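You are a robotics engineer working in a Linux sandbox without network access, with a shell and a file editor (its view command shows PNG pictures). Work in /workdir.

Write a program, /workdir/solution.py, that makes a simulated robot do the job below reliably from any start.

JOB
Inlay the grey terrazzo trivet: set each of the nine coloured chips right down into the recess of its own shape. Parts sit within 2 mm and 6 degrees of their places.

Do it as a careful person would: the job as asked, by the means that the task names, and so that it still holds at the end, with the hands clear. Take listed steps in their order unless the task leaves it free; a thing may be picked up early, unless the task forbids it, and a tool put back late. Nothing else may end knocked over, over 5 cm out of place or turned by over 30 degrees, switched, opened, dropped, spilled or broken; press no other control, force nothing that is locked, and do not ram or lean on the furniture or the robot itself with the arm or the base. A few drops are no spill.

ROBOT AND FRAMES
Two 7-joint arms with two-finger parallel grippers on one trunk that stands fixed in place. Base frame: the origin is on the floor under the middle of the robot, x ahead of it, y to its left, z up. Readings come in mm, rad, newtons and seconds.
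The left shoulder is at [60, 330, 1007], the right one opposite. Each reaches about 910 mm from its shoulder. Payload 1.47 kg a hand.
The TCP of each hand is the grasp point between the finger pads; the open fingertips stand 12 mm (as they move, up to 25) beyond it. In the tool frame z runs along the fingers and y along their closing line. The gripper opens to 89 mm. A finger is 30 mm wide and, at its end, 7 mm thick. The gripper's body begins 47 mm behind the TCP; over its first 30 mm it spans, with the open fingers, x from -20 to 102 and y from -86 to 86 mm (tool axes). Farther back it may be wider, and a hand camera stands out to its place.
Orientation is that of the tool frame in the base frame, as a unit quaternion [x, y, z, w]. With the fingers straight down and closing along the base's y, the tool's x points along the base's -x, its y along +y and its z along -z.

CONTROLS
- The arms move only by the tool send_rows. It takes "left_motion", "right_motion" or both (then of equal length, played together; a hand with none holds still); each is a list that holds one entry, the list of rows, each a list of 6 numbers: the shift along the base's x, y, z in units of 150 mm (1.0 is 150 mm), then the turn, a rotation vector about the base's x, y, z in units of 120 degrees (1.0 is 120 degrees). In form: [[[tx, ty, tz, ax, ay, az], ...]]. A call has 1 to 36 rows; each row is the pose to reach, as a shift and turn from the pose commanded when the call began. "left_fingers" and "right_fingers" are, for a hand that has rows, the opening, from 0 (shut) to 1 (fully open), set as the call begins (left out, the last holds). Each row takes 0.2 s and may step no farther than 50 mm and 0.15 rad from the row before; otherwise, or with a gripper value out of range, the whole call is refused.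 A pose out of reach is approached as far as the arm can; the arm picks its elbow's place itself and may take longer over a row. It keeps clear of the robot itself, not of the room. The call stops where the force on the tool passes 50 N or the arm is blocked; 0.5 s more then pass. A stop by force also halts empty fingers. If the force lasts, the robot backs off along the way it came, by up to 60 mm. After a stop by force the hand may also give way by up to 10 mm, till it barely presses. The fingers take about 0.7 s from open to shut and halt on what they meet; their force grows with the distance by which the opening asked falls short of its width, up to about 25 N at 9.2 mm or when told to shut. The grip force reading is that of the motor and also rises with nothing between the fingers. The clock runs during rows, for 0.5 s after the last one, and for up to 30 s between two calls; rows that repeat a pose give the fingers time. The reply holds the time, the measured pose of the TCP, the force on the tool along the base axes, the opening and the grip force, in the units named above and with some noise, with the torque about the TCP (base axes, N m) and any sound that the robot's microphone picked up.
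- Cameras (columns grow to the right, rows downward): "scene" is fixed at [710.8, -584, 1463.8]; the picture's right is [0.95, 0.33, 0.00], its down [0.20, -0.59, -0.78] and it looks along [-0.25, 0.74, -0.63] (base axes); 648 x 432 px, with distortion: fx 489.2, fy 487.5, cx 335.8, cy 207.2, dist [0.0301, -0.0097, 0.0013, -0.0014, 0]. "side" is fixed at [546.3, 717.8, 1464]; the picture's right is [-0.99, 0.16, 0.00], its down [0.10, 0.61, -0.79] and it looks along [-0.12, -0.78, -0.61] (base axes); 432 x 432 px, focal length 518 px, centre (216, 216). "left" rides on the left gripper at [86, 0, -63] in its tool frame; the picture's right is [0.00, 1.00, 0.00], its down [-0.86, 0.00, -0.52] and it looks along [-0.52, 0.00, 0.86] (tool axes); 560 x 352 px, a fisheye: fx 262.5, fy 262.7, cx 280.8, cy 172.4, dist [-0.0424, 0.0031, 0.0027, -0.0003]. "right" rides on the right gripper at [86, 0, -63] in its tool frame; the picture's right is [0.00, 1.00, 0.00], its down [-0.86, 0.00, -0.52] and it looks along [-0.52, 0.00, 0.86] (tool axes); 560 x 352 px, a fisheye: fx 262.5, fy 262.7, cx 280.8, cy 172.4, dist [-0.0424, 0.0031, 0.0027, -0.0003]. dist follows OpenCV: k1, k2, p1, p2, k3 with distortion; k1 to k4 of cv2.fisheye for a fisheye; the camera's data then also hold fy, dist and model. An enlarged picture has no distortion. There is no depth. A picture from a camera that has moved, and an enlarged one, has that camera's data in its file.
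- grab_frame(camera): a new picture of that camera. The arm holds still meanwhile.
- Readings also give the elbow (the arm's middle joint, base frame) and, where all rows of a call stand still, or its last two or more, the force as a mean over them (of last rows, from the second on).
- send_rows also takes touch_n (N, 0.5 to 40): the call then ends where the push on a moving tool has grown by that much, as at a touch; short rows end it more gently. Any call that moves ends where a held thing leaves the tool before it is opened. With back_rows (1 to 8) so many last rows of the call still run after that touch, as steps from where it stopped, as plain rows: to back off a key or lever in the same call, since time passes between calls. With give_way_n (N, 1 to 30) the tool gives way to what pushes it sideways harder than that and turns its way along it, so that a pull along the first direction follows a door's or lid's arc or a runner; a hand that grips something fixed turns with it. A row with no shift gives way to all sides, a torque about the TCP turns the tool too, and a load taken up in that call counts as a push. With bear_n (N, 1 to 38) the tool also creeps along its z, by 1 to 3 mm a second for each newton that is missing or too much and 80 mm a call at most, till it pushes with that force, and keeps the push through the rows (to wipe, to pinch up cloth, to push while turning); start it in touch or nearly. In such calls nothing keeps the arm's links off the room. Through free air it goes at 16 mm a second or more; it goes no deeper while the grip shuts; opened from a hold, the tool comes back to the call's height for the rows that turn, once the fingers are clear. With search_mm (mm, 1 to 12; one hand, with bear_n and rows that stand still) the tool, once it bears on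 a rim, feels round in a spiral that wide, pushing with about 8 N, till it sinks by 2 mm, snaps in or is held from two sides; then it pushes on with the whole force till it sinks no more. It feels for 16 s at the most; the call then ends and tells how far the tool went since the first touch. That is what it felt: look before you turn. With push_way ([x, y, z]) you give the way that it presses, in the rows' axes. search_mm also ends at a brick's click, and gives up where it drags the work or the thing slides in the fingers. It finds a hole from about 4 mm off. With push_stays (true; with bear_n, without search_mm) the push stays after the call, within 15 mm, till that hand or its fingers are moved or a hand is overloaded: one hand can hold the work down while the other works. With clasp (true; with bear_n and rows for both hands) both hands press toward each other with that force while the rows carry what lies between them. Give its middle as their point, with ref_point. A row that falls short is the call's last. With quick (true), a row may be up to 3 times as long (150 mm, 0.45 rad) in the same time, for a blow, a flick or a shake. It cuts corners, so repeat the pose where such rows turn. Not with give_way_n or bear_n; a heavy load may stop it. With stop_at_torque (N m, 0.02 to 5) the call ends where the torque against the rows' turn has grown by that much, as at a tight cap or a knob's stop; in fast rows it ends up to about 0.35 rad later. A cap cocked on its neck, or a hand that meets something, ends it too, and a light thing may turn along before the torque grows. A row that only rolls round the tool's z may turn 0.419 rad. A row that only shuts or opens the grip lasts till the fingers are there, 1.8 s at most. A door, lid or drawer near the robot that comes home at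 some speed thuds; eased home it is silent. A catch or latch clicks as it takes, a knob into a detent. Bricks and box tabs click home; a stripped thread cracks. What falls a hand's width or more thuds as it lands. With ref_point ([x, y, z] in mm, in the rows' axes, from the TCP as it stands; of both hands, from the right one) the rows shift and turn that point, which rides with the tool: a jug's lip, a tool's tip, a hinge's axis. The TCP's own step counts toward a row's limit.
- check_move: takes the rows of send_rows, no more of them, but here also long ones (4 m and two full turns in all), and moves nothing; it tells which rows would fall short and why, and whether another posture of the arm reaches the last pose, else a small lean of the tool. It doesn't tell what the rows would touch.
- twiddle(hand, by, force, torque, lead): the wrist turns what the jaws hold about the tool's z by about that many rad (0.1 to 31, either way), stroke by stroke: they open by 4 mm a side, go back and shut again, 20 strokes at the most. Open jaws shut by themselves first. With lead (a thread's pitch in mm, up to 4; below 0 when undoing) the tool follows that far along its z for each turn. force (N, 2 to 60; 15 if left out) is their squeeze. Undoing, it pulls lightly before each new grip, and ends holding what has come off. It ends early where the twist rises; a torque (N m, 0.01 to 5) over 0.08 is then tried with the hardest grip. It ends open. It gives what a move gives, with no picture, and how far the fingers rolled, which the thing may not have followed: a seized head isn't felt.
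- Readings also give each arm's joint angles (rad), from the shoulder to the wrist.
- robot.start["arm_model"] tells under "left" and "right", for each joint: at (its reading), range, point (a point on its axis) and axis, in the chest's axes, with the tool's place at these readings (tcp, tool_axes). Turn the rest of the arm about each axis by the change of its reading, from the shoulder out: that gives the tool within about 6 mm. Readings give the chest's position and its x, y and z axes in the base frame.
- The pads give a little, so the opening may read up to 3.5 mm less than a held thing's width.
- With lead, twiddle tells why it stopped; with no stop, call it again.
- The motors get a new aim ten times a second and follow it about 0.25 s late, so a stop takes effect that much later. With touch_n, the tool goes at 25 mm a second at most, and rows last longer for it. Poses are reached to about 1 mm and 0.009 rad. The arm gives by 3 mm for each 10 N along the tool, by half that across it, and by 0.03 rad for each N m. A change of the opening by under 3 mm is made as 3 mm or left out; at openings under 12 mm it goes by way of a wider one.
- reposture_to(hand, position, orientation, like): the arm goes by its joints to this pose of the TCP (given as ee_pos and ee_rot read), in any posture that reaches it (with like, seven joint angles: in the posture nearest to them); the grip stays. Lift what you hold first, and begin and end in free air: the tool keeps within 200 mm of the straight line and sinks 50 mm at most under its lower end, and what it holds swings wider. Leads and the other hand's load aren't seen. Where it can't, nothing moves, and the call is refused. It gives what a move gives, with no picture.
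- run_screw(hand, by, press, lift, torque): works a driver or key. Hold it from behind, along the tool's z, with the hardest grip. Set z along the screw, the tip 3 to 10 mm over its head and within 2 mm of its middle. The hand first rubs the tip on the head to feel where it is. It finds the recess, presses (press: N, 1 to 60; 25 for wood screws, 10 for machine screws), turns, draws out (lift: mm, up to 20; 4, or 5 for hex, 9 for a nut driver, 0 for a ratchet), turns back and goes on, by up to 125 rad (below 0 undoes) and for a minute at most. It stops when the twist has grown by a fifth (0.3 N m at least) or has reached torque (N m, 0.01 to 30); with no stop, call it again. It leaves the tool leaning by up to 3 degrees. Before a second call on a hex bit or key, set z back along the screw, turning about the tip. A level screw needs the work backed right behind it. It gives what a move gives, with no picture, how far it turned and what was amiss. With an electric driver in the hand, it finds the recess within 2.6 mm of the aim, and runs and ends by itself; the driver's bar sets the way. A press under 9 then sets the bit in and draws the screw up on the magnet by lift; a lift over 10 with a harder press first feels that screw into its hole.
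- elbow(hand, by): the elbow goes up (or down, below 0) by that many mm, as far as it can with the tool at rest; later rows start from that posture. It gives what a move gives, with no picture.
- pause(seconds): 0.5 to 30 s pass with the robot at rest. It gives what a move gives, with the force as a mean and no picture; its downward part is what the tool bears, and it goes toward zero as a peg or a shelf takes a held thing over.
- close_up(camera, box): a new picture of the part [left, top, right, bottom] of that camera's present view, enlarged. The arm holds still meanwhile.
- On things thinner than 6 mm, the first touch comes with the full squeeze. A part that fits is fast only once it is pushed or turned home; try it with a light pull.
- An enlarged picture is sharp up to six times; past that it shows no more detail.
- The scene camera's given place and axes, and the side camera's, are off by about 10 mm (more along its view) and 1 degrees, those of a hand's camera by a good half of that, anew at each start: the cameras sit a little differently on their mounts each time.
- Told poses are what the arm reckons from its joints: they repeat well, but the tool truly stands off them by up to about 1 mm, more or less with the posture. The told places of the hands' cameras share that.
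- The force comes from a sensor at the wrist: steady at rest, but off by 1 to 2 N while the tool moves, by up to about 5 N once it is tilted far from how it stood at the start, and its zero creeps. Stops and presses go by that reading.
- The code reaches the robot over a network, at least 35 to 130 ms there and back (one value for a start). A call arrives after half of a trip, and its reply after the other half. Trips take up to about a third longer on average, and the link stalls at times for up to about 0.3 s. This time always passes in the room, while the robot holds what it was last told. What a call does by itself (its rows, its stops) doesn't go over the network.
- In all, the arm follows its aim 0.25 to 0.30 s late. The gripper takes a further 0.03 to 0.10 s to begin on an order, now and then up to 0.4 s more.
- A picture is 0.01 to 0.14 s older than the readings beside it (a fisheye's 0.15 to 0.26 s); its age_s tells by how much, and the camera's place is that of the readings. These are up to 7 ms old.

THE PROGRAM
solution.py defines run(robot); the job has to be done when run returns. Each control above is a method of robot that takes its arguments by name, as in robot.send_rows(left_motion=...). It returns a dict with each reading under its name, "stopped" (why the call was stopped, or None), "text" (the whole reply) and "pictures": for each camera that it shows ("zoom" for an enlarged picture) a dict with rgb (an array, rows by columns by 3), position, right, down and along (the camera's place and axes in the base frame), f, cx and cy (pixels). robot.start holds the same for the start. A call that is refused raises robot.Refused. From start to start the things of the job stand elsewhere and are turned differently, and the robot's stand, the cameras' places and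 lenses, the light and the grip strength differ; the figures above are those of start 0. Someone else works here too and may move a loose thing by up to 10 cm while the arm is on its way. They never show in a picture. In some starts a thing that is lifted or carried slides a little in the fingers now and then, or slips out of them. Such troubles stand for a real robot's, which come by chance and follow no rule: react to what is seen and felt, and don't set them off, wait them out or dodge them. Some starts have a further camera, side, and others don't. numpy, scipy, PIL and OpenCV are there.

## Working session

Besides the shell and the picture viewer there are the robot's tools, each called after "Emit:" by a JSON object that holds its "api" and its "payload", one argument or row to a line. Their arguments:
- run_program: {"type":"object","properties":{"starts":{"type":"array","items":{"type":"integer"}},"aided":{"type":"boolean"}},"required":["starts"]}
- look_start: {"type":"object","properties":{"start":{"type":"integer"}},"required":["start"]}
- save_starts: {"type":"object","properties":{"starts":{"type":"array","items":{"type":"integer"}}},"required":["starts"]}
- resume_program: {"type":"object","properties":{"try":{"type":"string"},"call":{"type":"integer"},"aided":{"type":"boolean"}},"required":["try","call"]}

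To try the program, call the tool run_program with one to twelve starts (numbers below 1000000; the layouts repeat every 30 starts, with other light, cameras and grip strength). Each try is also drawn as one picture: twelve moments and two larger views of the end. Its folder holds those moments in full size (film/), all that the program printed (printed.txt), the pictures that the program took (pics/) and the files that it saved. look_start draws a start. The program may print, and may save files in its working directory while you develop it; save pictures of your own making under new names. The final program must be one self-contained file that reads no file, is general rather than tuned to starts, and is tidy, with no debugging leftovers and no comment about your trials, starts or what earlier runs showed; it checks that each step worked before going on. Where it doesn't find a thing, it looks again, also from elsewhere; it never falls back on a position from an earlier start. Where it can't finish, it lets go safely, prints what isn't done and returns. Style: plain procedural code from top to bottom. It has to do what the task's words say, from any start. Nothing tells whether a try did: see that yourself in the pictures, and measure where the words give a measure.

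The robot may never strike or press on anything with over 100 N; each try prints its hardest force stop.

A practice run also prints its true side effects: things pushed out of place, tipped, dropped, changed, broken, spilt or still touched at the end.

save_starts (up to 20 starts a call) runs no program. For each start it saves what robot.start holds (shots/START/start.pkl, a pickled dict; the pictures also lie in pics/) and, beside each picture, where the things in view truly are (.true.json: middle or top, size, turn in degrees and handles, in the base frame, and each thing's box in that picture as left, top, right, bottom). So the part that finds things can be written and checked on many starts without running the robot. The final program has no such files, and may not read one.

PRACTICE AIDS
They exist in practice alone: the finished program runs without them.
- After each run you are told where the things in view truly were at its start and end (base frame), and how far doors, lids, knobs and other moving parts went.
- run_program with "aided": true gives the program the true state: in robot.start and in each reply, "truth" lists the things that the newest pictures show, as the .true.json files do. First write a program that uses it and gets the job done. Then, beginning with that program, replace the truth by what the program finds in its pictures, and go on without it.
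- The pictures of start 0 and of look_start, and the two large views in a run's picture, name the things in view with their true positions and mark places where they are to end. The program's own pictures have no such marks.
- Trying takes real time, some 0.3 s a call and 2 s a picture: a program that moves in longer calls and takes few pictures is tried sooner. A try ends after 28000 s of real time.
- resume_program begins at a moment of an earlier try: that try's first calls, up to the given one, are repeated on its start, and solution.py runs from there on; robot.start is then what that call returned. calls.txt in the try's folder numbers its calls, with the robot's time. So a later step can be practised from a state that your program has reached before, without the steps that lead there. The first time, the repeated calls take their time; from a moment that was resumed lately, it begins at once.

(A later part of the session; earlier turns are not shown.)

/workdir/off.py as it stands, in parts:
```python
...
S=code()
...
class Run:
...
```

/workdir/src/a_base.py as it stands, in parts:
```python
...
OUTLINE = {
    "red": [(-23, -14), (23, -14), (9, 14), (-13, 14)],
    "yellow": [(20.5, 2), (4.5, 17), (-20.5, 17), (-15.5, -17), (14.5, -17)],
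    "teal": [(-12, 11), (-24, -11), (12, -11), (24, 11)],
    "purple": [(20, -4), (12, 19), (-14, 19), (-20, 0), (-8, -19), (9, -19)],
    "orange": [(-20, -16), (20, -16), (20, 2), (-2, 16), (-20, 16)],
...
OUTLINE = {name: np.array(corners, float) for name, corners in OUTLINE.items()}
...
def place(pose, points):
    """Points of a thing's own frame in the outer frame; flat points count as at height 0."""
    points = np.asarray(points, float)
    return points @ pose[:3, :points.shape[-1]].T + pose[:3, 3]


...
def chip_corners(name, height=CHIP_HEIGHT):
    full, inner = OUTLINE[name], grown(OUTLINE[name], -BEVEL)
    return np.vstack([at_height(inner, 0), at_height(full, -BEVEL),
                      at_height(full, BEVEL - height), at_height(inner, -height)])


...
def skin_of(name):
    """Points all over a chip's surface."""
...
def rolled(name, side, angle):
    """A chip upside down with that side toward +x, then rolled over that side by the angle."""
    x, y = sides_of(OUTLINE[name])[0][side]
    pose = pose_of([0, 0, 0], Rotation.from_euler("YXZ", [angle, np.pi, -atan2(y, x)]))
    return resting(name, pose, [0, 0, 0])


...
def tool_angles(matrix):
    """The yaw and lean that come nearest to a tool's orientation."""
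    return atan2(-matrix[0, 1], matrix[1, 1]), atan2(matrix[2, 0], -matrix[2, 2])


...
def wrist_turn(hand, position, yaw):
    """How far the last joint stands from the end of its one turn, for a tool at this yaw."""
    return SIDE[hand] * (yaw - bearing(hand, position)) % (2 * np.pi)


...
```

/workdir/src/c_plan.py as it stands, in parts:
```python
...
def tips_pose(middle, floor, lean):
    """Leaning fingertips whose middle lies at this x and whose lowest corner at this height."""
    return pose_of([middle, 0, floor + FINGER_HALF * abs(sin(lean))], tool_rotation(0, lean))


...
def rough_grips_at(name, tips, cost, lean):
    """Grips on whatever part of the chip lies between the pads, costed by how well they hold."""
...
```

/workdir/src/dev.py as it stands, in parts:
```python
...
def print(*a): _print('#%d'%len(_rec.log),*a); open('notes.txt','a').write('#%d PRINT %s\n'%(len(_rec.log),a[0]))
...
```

View /workdir/v/a.png

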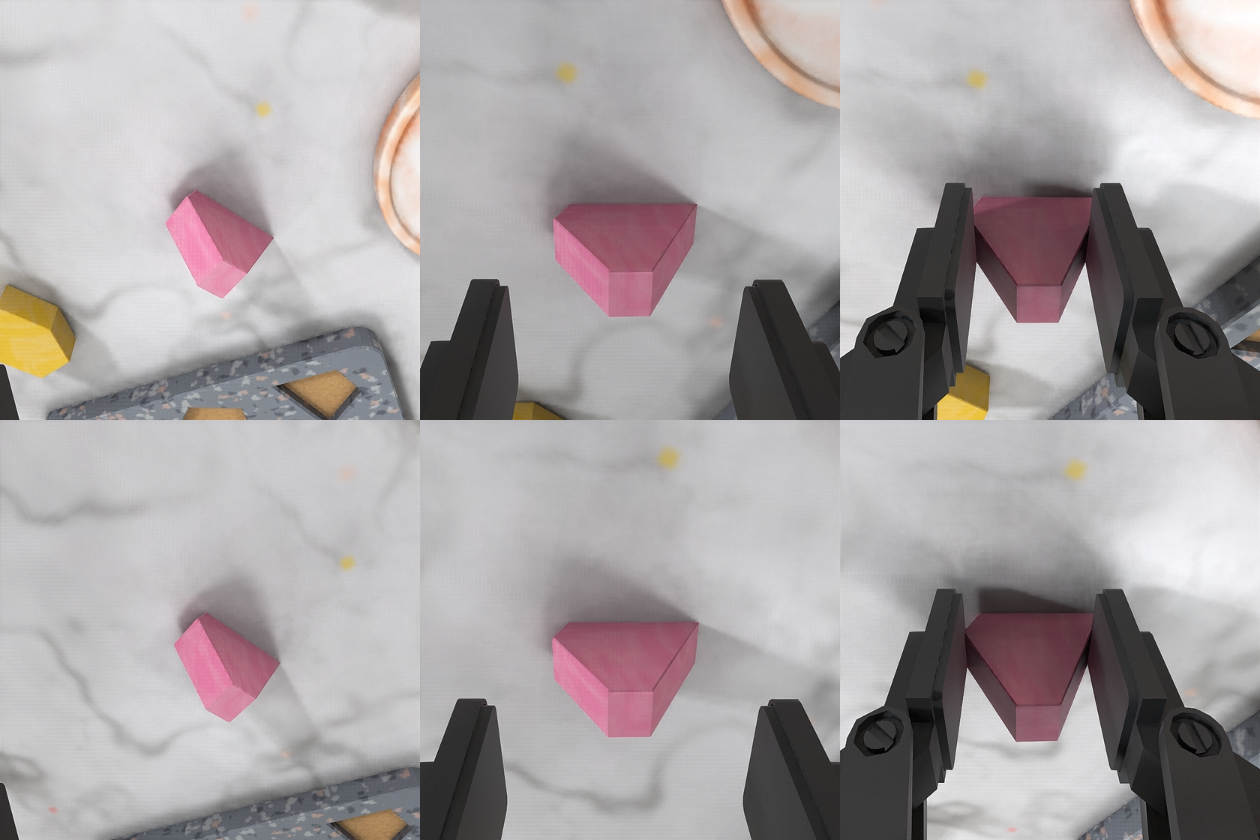

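```bash
cd /workdir; cat > t8.py <<'E'
from off import *
import sys
R=Run(13,32)
for i in range(222,250):
    n,k,r=R.log[i]
    if 'right_ee_pos' in r:
      y,l=S.tool_angles(S.Rotation.from_quat(r['right_ee_rot']).as_matrix())
      print(i+1,n,{x:(y if 'motion' not in x else len(y[0])) for x,y in k.items() if x not in('position','like','orientation')},r.get('right_ee_pos'),np.degrees([y,l,S.wrist_turn('right',r['right_ee_pos'],y)]).round(),r['right_joint angles'],r.get('right_grip_width'))
print([(j['range']) for j in R.start['arm_model']['right']['joints']] if 'joints' in R.start['arm_model']['right'] else R.start['arm_model']['right'])
E
python3 t8.py; grep -v -E "search|cork|trivet" runs/013_start32/notes.txt | cut -c1-170 | sed -n '/#221/,/#264/p';  grep -v -E "search|cork|trivet" runs/013_start5/notes.txt | cut -c1-170 | sed -n '/#37[0-9] /,/#400/p'
```

```text
224 send_rows {'touch_n': 5, 'right_motion': 10} [677.3, -46.7, 903.3] [-123.   -0.  147.] [0.019, 0.997, 0.874, 0.967, -0.705, 1.435, -0.293] 52.0
225 send_rows {'touch_n': 4, 'right_motion': 8} [677.0, -45.8, 888.4] [-122.   -0.  147.] [0.012, 1.007, 0.867, 0.995, -0.71, 1.403, -0.293] 52.0
226 send_rows {'right_motion': 5, 'right_fingers': 0.37162162162162155} [677.0, -45.8, 888.6] [-122.   -0.  147.] [0.012, 1.007, 0.867, 0.995, -0.71, 1.403, -0.293] 39.4
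228 send_rows {'right_motion': 4} [677.1, -45.6, 913.7] [-122.   -0.  147.] [0.037, 0.99, 0.866, 0.935, -0.695, 1.461, -0.311] 39.4
229 send_rows {'right_motion': 15} [536.6, -305.6, 910.2] [-177.   63.  180.] [-0.571, 0.234, 0.663, 2.836, 0.108, -0.993, -0.18] 39.4
230 send_rows {'touch_n': 5, 'right_motion': 7} [536.5, -304.5, 887.1] [-177.   63.  180.] [-0.531, 0.367, 0.628, 2.813, 0.124, -1.089, -0.246] 39.4
231 send_rows {'touch_n': 3, 'right_motion': 15} [536.4, -305.5, 878.0] [-177.   63.  180.] [-0.525, 0.415, 0.613, 2.803, 0.108, -1.122, -0.258] 39.4
232 send_rows {'touch_n': 3, 'right_motion': 6} [536.4, -305.5, 878.0] [-177.   63.  180.] [-0.525, 0.415, 0.611, 2.803, 0.108, -1.122, -0.257] 39.4
233 send_rows {'touch_n': 3, 'right_motion': 11} [536.3, -305.5, 878.0] [-177.   63.  180.] [-0.524, 0.415, 0.611, 2.803, 0.108, -1.122, -0.257] 39.4
234 send_rows {'right_motion': 5, 'right_fingers': 0.5296076946568563} [536.3, -305.5, 878.0] [-177.   63.  180.] [-0.524, 0.415, 0.611, 2.803, 0.108, -1.122, -0.257] 47.6
235 send_rows {'right_motion': 6} [537.1, -306.1, 925.7] [-177.   63.  180.] [-0.583, 0.134, 0.661, 2.847, 0.073, -0.913, -0.115] 47.6
236 send_rows {'right_motion': 18, 'right_fingers': 1.0} [546.9, -272.7, 975.2] [-97.  -8. 104.] [0.358, 0.695, -0.34, 1.077, -3.07, -1.426, 1.772] 88.4
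238 send_rows {'right_motion': 15, 'right_fingers': 1.0} [502.8, -307.5, 972.6] [-177.   31.  180.] [1.625, 0.349, -1.885, 2.131, -2.395, -0.696, 2.416] 88.4
240 send_rows {'right_motion': 15, 'right_fingers': 1.0} [528.7, -325.8, 972.5] [137.   9. 223.] [0.838, 1.211, -1.82, 1.576, -1.932, -1.651, 3.065] 88.4
241 send_rows {'right_motion': 5, 'right_fingers': 1.0} [528.5, -325.6, 972.9] [137.   9. 223.] [0.84, 1.21, -1.82, 1.58, -1.932, -1.649, 3.063] 88.4
242 send_rows {'right_motion': 5} [527.4, -326.4, 983.4] [138.   9. 223.] [0.84, 1.192, -1.833, 1.571, -1.941, -1.656, 3.054] 88.4
243 send_rows {'right_motion': 10} [399.9, -460.5, 1097.1] [-171.   -0.  150.] [0.686, 0.534, -1.613, 1.538, -2.613, -1.62, 2.079] 88.4
244 reposture_to {'hand': 'right'} [399.9, -460.2, 1097.3] [-171.    0.  150.] [-0.344, -0.382, -0.017, 2.046, -0.007, 1.477, -0.52] 88.4
245 send_rows {'right_motion': 17, 'right_fingers': 1.0} [577.4, -70.9, 1145.7] [-153.   31.  180.] [-0.024, -0.059, 0.473, 1.798, 0.044, 0.864, -0.026] 88.4
247 send_rows {'right_motion': 6, 'right_fingers': 1.0} [577.3, -71.5, 1035.5] [-153.   31.  180.] [-0.012, -0.019, 0.475, 2.077, 0.014, 0.543, -0.009] 88.4
249 send_rows {'right_motion': 10, 'right_fingers': 1.0} [593.4, -272.7, 1097.4] [-174.   31.  180.] [-0.169, -0.202, 0.257, 2.089, 0.087, 0.709, -0.059] 88.4
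{'at': [1.01055, -0.32271, -0.33091, 1.74236, -0.1042, 1.70519, -2.45987], 'range': [[-3.05433, 3.05433], [-2.02458, 2.05949], [-3.05433, 3.05433], [-0.05236, 3.15905], [-3.05433, 3.05433], [-1.65806, 3.10669], [-3.05433, 3.05433]], 'point': [[60.0, -330.0, 0.0], [60.0, -330.0, 0.0], [10.6, -408.7, 277.9], [50.1, -377.9, 293.6], [310.8, -176.8, 415.8], [310.8, -176.8, 415.8], [369.8, -128.9, 318.8]], 'axis': [[0.0, 0.0, 1.0], [-0.8471, 0.5315, 0.0], [-0.1685, -0.2686, 0.9484], [-0.6373, 0.7637, 0.1031], [0.7697, 0.6243, 0.1336], [-0.63, 0.7766, 0.0001], [-0.0003, -0.0001, -1.0]], 'slides': [False, False, False, False, False, False, False], 'tcp': [369.7, -129.0, 169.0], 'tool_axes': [[-1.0, 0.0002, 0.0003], [0.0002, 1.0, -0.0001], [-0.0003, -0.0001, -1.0]]}
#221 STUDY black [601.49, -264.44, 865.9] [604.1, -258.35, 866.02, 36.75, -0.16, 0.61] 0 0.64 0.12 0.97 440.0
#221 purple right False 21.63 [-122.62, -0.0] [546.9, -304.84, 872.6, 92.96, 0.0, 27.0]
#223  hover [-0.42, -0.01, 0.34, 0.0, 0.32, 0.04] 0.88 146.0
#224   lower 14 True [-0.29, 14.4, -0.64, 0.15, -0.21, 0.0] -0.3
#225   lower 0 True [0.44, -0.5, -0.03, 0.15, 0.2, 0.0] -0.4
#227  grip -0.6 [0.44, -0.0, 0.26, 0.0, 0.27, 0.01] 0.82 82.0 -0.3
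#230   lower 9 True [0.87, 4.25, 8.49, -0.2, 0.33, 0.04] -0.4
#231   lower -3 False [-0.07, 0.25, 0.35, 0.07, -0.1, -0.13] 0.2
#232   lower -3 False [-0.07, 0.25, 0.35, 0.07, -0.1, -0.13] 0.8
#233   lower -8 False [-0.07, 0.34, 0.31, 0.07, -0.1, -0.13] 1.0
#240 STOP None ['right hand out of reach, approached as far as the arm can: row 8 (row 8: joint 6, 7 at its end (1 is at the shoulder); short by 4.0 mm and 0.07 rad)']
#240 PRINT Looking again: the right hand was stopped on its way.
#242 STOP None ['right hand out of reach, approached as far as the arm can: row 1 (row 1: joint 6, 7 at its end (1 is at the shoulder); short by 12.0 mm and 0.0 rad)']
#244 reposture right [-0.34, -0.38, -0.02, 2.05, -0.01, 1.48, -0.52]
#264 STUDY purple [541.49, -314.44, 865.9] [542.89, -305.65, 866.17, 93.51, 1.11, -0.07] 0 1.11 0.27 1.0 472.0
#370   lower -2.5 True [0.06, -0.16, 0.13, 0.09, -0.03, -0.04] 2.7
#373  seated purple [0.81, -0.5, 0.01, 0.24, 0.0, 0.0] 0.62 100.0
#373 orange right True 15.0 [-167.92, 15.0] [640.05, 33.03, 875.41, -103.15, 0.0, 0.0]
#375  hover [0.31, 1.47, -0.0, -0.13, 0.01, 0.0] 0.99 174.0
#376   lower 14 True [-0.26, -0.37, 14.06, -0.14, -0.07, 0.13] 0.4
#377   lower 0 True [0.14, 0.05, -0.24, -0.14, -0.07, 0.13] 0.2
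#379  grip -0.1 [0.25, 0.04, -0.0, -0.33, -0.01, -0.0] 0.98 86.0 -0.06
#382  held -0.1 [0.01, -0.0, 0.83, 0.0, 0.0, -0.0] 1.0 90.0 -0.11
#382  recess [0.3, -0.61, -0.02, -0.46, -0.0, -0.01] 0.8 208.0 0.24
#384   lower 13 True [0.24, -0.35, 12.91, -0.01, 0.23, -0.16] 0.0
#385   lower 8 True [0.17, -0.47, 8.11, -0.01, 0.23, -0.16] -0.2
#386   lower -2.5 True [0.02, 0.15, -0.08, -0.0, 0.24, -0.05] 3.1
#389  seated orange [0.66, 0.62, 0.01, -0.1, -0.01, 0.0] 0.4 66.0
#392   lower 13 True [0.28, 0.49, 13.02, 0.12, -0.16, -0.04] -0.2
#393   lower 8 True [-0.55, -0.32, 7.92, 0.12, -0.16, -0.04] -0.7
#394   lower -2.5 True [0.06, 0.08, -0.38, 0.12, -0.1, 0.06] 2.7
#394 TAMP orange -0.38 0.0
#399 green left True 0.0 [89.8, -0.0] [642.37, -26.33, 873.77, -38.15, 0.0, 0.0]
#401  hover [-0.39, -0.03, -0.02, 0.52, -0.04, -0.0] 1.0 164.0
#402   lower 14 True [-0.12, 0.32, 14.44, 0.33, 0.28, 0.08] -0.6
#403   lower 0 True [-0.03, -0.18, -0.16, 0.33, 0.28, 0.08] -0.1
#405  grip 0.0 [-0.11, -0.04, -0.0, 0.24, -0.01, -0.0] 0.75 48.0 -0.11
#408  held 0.0 [-0.0, 0.01, 0.08, -0.01, -0.0, 0.0] 1.0 64.0 -0.16
#408  recess [-0.4, -0.28, -0.03, 0.13, 0.0, -0.01] 0.84 244.0 0.21
#410   lower 13 True [-0.25, -0.12, 12.2, 0.19, 0.15, -0.18] -0.7
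#411   lower 8 True [-0.01, -0.21, 8.8, 0.09, 0.04, -0.14] -0.8
#412   lower -2.5 True [0.07, -0.14, 0.0, 0.09, 0.04, -0.14] 2.7
#415  seated green [0.89, -0.11, 0.0, -0.36, -0.01, -0.0] 0.76 118.0
#415 pink left True 2.1 [-131.37, -0.0] [580.98, 37.32, 873.77, 111.85, 0.0, 0.0]
#417  hover [-0.11, -0.54, 0.01, -0.01, 0.01, 0.0] 1.0 166.0
#418   lower 14 True [0.03, 0.66, 13.68, -0.1, -0.01, -0.0] -0.3
#419   lower 0 True [-0.58, -0.01, 0.28, -0.1, -0.01, -0.0] -0.5
#421  grip 0.0 [0.09, 0.26, 0.0, -0.34, -0.0, -0.0] 1.0 86.0 -0.07
#424  held 0.0 [-0.0, 0.02, 0.0, 0.01, -0.0, -0.0] 0.95 82.0 0.0
#424  recess [0.05, -0.31, 0.0, -0.0, 0.0, -0.0] 0.98 130.0 0.01
#426   lower 13 True [-0.16, -0.11, 13.0, -0.09, 0.21, -0.22] -0.2
#427   lower 8 True [0.1, 0.01, 8.1, -0.09, 0.21, -0.22] -1.0
#428   lower -2.5 True [0.25, 0.08, -0.3, -0.09, 0.12, -0.15] 2.7
#431  seated pink [-0.59, -0.04, 0.0, -0.27, -0.01, -0.01] 0.94 150.0
#431 red left True 8.0 [111.88, 8.0] [701.13, 102.74, 873.77, -68.15, 0.0, 0.0]
#433  hover [-0.14, 0.42, -0.0, 0.57, -0.01, -0.0] 1.0 166.0
#434   lower 14 True [0.16, -0.03, 13.62, -0.05, 0.06, 0.08] 0.0
#435   lower 0 True [-0.39, -0.56, 0.52, -0.05, 0.06, 0.08] -0.1
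#437  grip -0.1 [-0.19, -0.62, -0.0, -0.19, -0.0, -0.0] 1.0 72.0 -0.07
#440  held -0.1 [0.0, -0.06, -0.14, -0.01, -0.0, 0.0] 1.0 72.0 -0.07
#440  recess [0.12, 0.23, -0.03, -0.09, -0.0, 0.0] 0.99 184.0 0.18
#442   lower 13 True [-0.45, 0.03, 13.52, 0.07, -0.07, -0.24] -0.5
#443   lower 8 True [0.42, 0.33, 8.02, 0.07, -0.07, -0.24] -0.5
#444   lower -2.5 True [0.16, 0.56, 0.22, 0.07, -0.01, -0.14] 4.1
#447  seated red [0.57, 0.23, 0.0, 0.27, 0.01, 0.0] 0.94 146.0
#447 yellow left True 9.0 [-176.5, -6.0] [703.68, 39.29, 873.77, 26.85, 0.0, 0.0]
#449  hover [0.2, -0.2, 0.0, 0.46, 0.0, -0.01] 1.0 166.0
#450   lower 14 True [-0.3, -0.35, 13.6, 0.04, -0.07, -0.32] -0.8
#451   lower 0 True [0.33, 0.01, 0.5, 0.04, -0.07, -0.32] -1.1
#453  grip -0.1 [-0.02, 0.09, 0.0, -0.1, 0.0, 0.0] 1.0 80.0 -0.03
#457  held -0.1 [0.0, 0.0, 0.29, 0.0, 0.0, -0.01] 1.0 80.0 -0.29
#457  recess [-0.06, 0.02, -0.0, 0.16, 0.01, -0.01] 1.0 178.0 0.0
#459   lower 13 True [0.79, -0.24, 13.3, -0.04, -0.02, 0.17] -0.6
#460   lower 8 True [-0.37, 0.13, 7.8, -0.04, -0.02, 0.17] -0.4
#461   lower -2.5 True [0.15, -0.23, -0.09, 0.07, -0.13, 0.13] 2.2
#464  seated yellow [-0.51, -0.03, 0.0, 0.61, -0.04, 0.01] 0.98 156.0
#464 teal left True 17.75 [172.92, 15.0] [703.03, -24.07, 873.77, 51.85, 0.0, 0.0]
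#467  hover [0.03, -0.03, 0.0, -0.42, 0.0, 0.0] 1.0 160.0
#468   lower 14 True [-0.37, 0.12, 13.42, 0.22, -0.05, 0.02] 0.2
#469   lower 0 True [0.36, -0.23, 0.12, -0.24, -0.14, 0.08] 0.5
#471  grip -0.1 [0.01, -0.3, 0.0, -0.03, -0.01, 0.0] 1.0 82.0 -0.16
#474  held -0.1 [-0.02, 0.01, 0.03, 0.01, -0.01, 0.0] 1.0 78.0 -0.07
#474  recess [0.03, 0.24, 0.0, 0.07, -0.0, -0.0] 0.98 122.0 0.21
#476   lower 13 True [0.06, -0.25, 12.71, 0.03, 0.25, -0.16] -0.5
#477   lower 8 True [-0.01, -0.57, 8.49, 0.09, 0.07, 0.33] 0.0
#478   lower -2.5 True [0.16, 0.11, -0.11, 0.04, 0.05, 0.08] 3.6
#481  seated teal [0.33, -0.09, 0.0, 0.69, -0.0, -0.01] 0.76 116.0
#487 PRINT All nine chips are set in.
```

```bash
cd /workdir; cat > t9.py <<'E'
from off import *
import numpy as np
for name in S.OUTLINE:
    o=S.OUTLINE[name]
    for side in range(len(o)):
        out=[]
        for floor in (3,7,12):
            pose=S.rolled(name,side,np.pi/2)
            back=S.place(pose,S.chip_corners(name))[:,0].max()
            tips=np.linalg.inv(pose)@S.tips_pose(back-1-15,floor,0)
            p=S.place(np.linalg.inv(tips),S.skin_of(name))
            b=p[(abs(p[:,0])<15)&(p[:,2]<0)]
            if len(b)<100: out.append('-'); continue
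            lo,hi=b[:,1].min(),b[:,1].max()
            one,oth=(b[abs(b[:,1]-y)<0.7][:,::2] for y in (lo,hi))
            g=S.rough_grips_at(name,tips,0,0)
            out.append('%4.1f %4.1f c%3d'%(-one[:,1].min(),-oth[:,1].min(),g[0].cost if g else -1))
        print(name,side,'len %2d'%np.linalg.norm(o[side]-o[(side+1)%len(o)]),' | '.join(out))
E
python3 t9.py; cat t2.py
```

```text
red 0 len 46  1.7  1.7 c 47 |  2.3  1.2 c 51 |  2.0  2.0 c 44
red 1 len 31 16.7  0.4 c 88 | 12.7  1.6 c 73 |  7.7  0.0 c 72
red 2 len 22 25.0 25.0 c 19 | 21.0 21.0 c 19 | 16.0 16.0 c 19
red 3 len 29  2.4 17.7 c 78 |  2.0 13.7 c 72 |  2.4  8.7 c 57
yellow 0 len 21 14.1 15.0 c 22 | 10.1 11.0 c 22 |  5.1  6.0 c 37
yellow 1 len 25  5.5 13.6 c 46 |  4.3  9.6 c 45 |  5.0  4.6 c 33
yellow 2 len 34 26.7  4.2 c 81 | 22.7  4.3 c 71 | 17.7  4.5 c 59
yellow 3 len 30 16.6 31.0 c 41 | 12.6 27.0 c 41 |  7.6 22.0 c 47
yellow 4 len 19 18.8 25.6 c 32 | 14.8 21.6 c 32 |  9.8 16.6 c 32
teal 0 len 25  1.0 28.6 c111 |  0.9 24.6 c105 |  1.2 19.6 c 95
teal 1 len 36 19.0  1.6 c 82 | 15.0  1.3 c 77 | 10.0  1.7 c 64
teal 2 len 25  1.0 28.6 c111 |  0.9 24.6 c105 |  1.2 19.6 c 95
teal 3 len 36 19.0  1.6 c 82 | 15.0  1.3 c 77 | 10.0  1.8 c 64
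purple 0 len 24 22.1 14.3 c 33 | 18.1 10.3 c 33 | 13.1  5.3 c 47
purple 1 len 26 16.8 20.6 c 23 | 12.8 16.6 c 23 |  7.8 11.6 c 27
purple 2 len 19 16.2 21.8 c 27 | 12.2 17.8 c 27 |  7.2 12.8 c 35
purple 3 len 22 12.8 13.1 c 18 |  8.8  9.1 c 19 |  3.8  4.1 c 39
purple 4 len 17 13.9 17.6 c 23 |  9.9 13.6 c 23 |  4.9  8.6 c 39
purple 5 len 18 17.9 12.5 c 28 | 13.9  8.5 c 30 |  8.9  3.5 c 50
orange 0 len 40 15.0 29.0 c 15 | 11.0 25.0 c 15 |  6.0 20.0 c 28
orange 1 len 18 37.0 37.0 c 13 | 33.0 33.0 c 13 | 28.0 28.0 c 13
orange 2 len 26  6.7 12.2 c 40 |  2.7  8.2 c 56 |  1.0  3.2 c 56
orange 3 len 18 29.0 29.0 c 16 | 25.0 25.0 c 15 | 20.0 20.0 c 15
orange 4 len 32 37.0 15.9 c 13 | 33.0 11.9 c 13 | 28.0  6.9 c 21
green 0 len 13 14.9 30.8 c 55 | 10.9 26.8 c 55 |  5.9 21.8 c 68
green 1 len 17 21.3  9.2 c 40 | 17.3  5.2 c 55 | 12.3  0.2 c 75
green 2 len 33  6.6 10.5 c 35 |  2.6  6.5 c 51 |  0.8  2.0 c 54
green 3 len  9 12.7 28.6 c 53 |  8.7 24.6 c 54 |  3.7 19.6 c 74
green 4 len 17 28.7  5.1 c 83 | 24.7  1.1 c 99 | 19.7  0.8 c 93
green 5 len 36  9.5 13.5 c 25 |  5.5  9.5 c 39 |  1.0  4.5 c 56
blue 0 len 30 27.0 27.0 c 18 | 23.0 23.0 c 18 | 18.0 18.0 c 18
blue 1 len 32  1.9 24.9 c 93 |  2.7 20.9 c 81 |  2.6 15.9 c 72
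blue 2 len 42 27.0  2.0 c 45 | 23.0  1.8 c 46 | 18.0  1.8 c 45
blue 3 len 30 27.0 39.0 c 13 | 23.0 35.0 c 12 | 18.0 30.0 c 12
pink 0 len 11 31.9 25.0 c 34 | 27.9 21.0 c 34 | 22.9 16.0 c 34
pink 1 len 39  0.0  7.0 c 68 |  0.5  3.0 c 57 |  0.0  0.2 c 56
pink 2 len 39  7.1  2.9 c 49 |  3.1  1.8 c 47 |  1.5  2.7 c 49
pink 3 len 10 24.2 33.0 c 38 | 20.2 29.0 c 38 | 15.2 24.0 c 38
pink 4 len 31  6.7  5.4 c 36 |  2.7  1.4 c 52 |  0.4  0.6 c 54
black 0 len 14 31.2 22.2 c 36 | 27.2 18.2 c 36 | 22.2 13.2 c 36
black 1 len 35 23.0 11.0 c 39 | 19.0  7.0 c 47 | 14.0  2.0 c 67
black 2 len 27  2.2 30.7 c110 |  2.3 26.7 c101 |  2.5 21.7 c 90
black 3 len 26 11.9  2.4 c 60 |  7.9  2.8 c 50 |  3.5  3.2 c 39
black 4 len 23 10.5 10.4 c 22 |  6.5  6.4 c 32 |  1.5  1.4 c 52
from off import *
import time,sys
rng=np.random.default_rng(0)
def mk(st,k=0):
    T=truth(st); t=T['grey terrazzo trivet']
    job=NS(trivet=S.flat_pose(*t['centre'][:2],864,np.radians(t['yaw']+90)),seated=set(),chips={},failed=[],spots=[],hand='left')
    for n in S.OUTLINE:
        c=T[n+' chip']; job.chips[n]=S.flat_pose(*c['centre'][:2],866,np.radians(c['yaw'])+(k>=20)*rng.uniform(0,6.3))
    S.note_spots(job)
    return job
def sim(job,drop=0):
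    out=[]
    while len(job.seated)<9 and len(out)<50:
        s=S.next_step(job)
        if not s: out.append('FAIL '+str([(n,show(job.chips[n])) for n in set(job.chips)-job.seated])); break
        face=S.lie_of(s.name,job.chips[s.name])[0]
        lean=round(np.degrees(S.tool_angles(job.chips[s.name]@s.grip.tool)[1]))
        src=job.chips[s.name]
        job.chips[s.name]=S.resting(s.name,S.lie_of(s.name,s.target)[2],[*S.place(s.target,S.CENTRE)[:2],850]) if not s.home else s.target
        job.hand=s.grip.hand
        c=s.grip.cost-max(lean,-1.5*lean)
        if rng.random()<drop:
            for _ in range(50):
                p=src[:3,3]+rng.random()*(s.target[:3,3]-src[:3,3])+rng.normal(0,15,3); p[2]=850
                if abs(S.place(np.linalg.inv(job.trivet),p)[:2]).max()<125: p[2]=864
                if any(S.apart(q[:2,3],p)<48 for n,q in job.chips.items() if n!=s.name): continue
                st=S.rolled(s.name,rng.integers(len(S.OUTLINE[s.name])),rng.choice([0,np.pi/2,np.pi,np.pi-.3]))
                job.chips[s.name]=S.resting(s.name,S.flat_pose(0,0,0,rng.uniform(0,7))@st,p); out.append(f'DROP-{s.name[:3]}'); break
            else: job.chips[s.name]=src
            continue
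        if s.home: job.seated.add(s.name)
        out.append(f"{'' if s.home else 'R%d>%d-'%(face,S.lie_of(s.name,s.target)[0])}{s.name[:3]}:{s.grip.hand[0]}{lean}{'V%d'%c if c>30 else 'v' if c>10 else ''}")
    return ' '.join(out)
if __name__=='__main__':
  for k in range(int(sys.argv[1]),int(sys.argv[2])):
    t0=time.time(); o=sim(mk(k%20,k),float(sys.argv[3]))
    print(k,o,round(time.time()-t0,1),flush=True)
```

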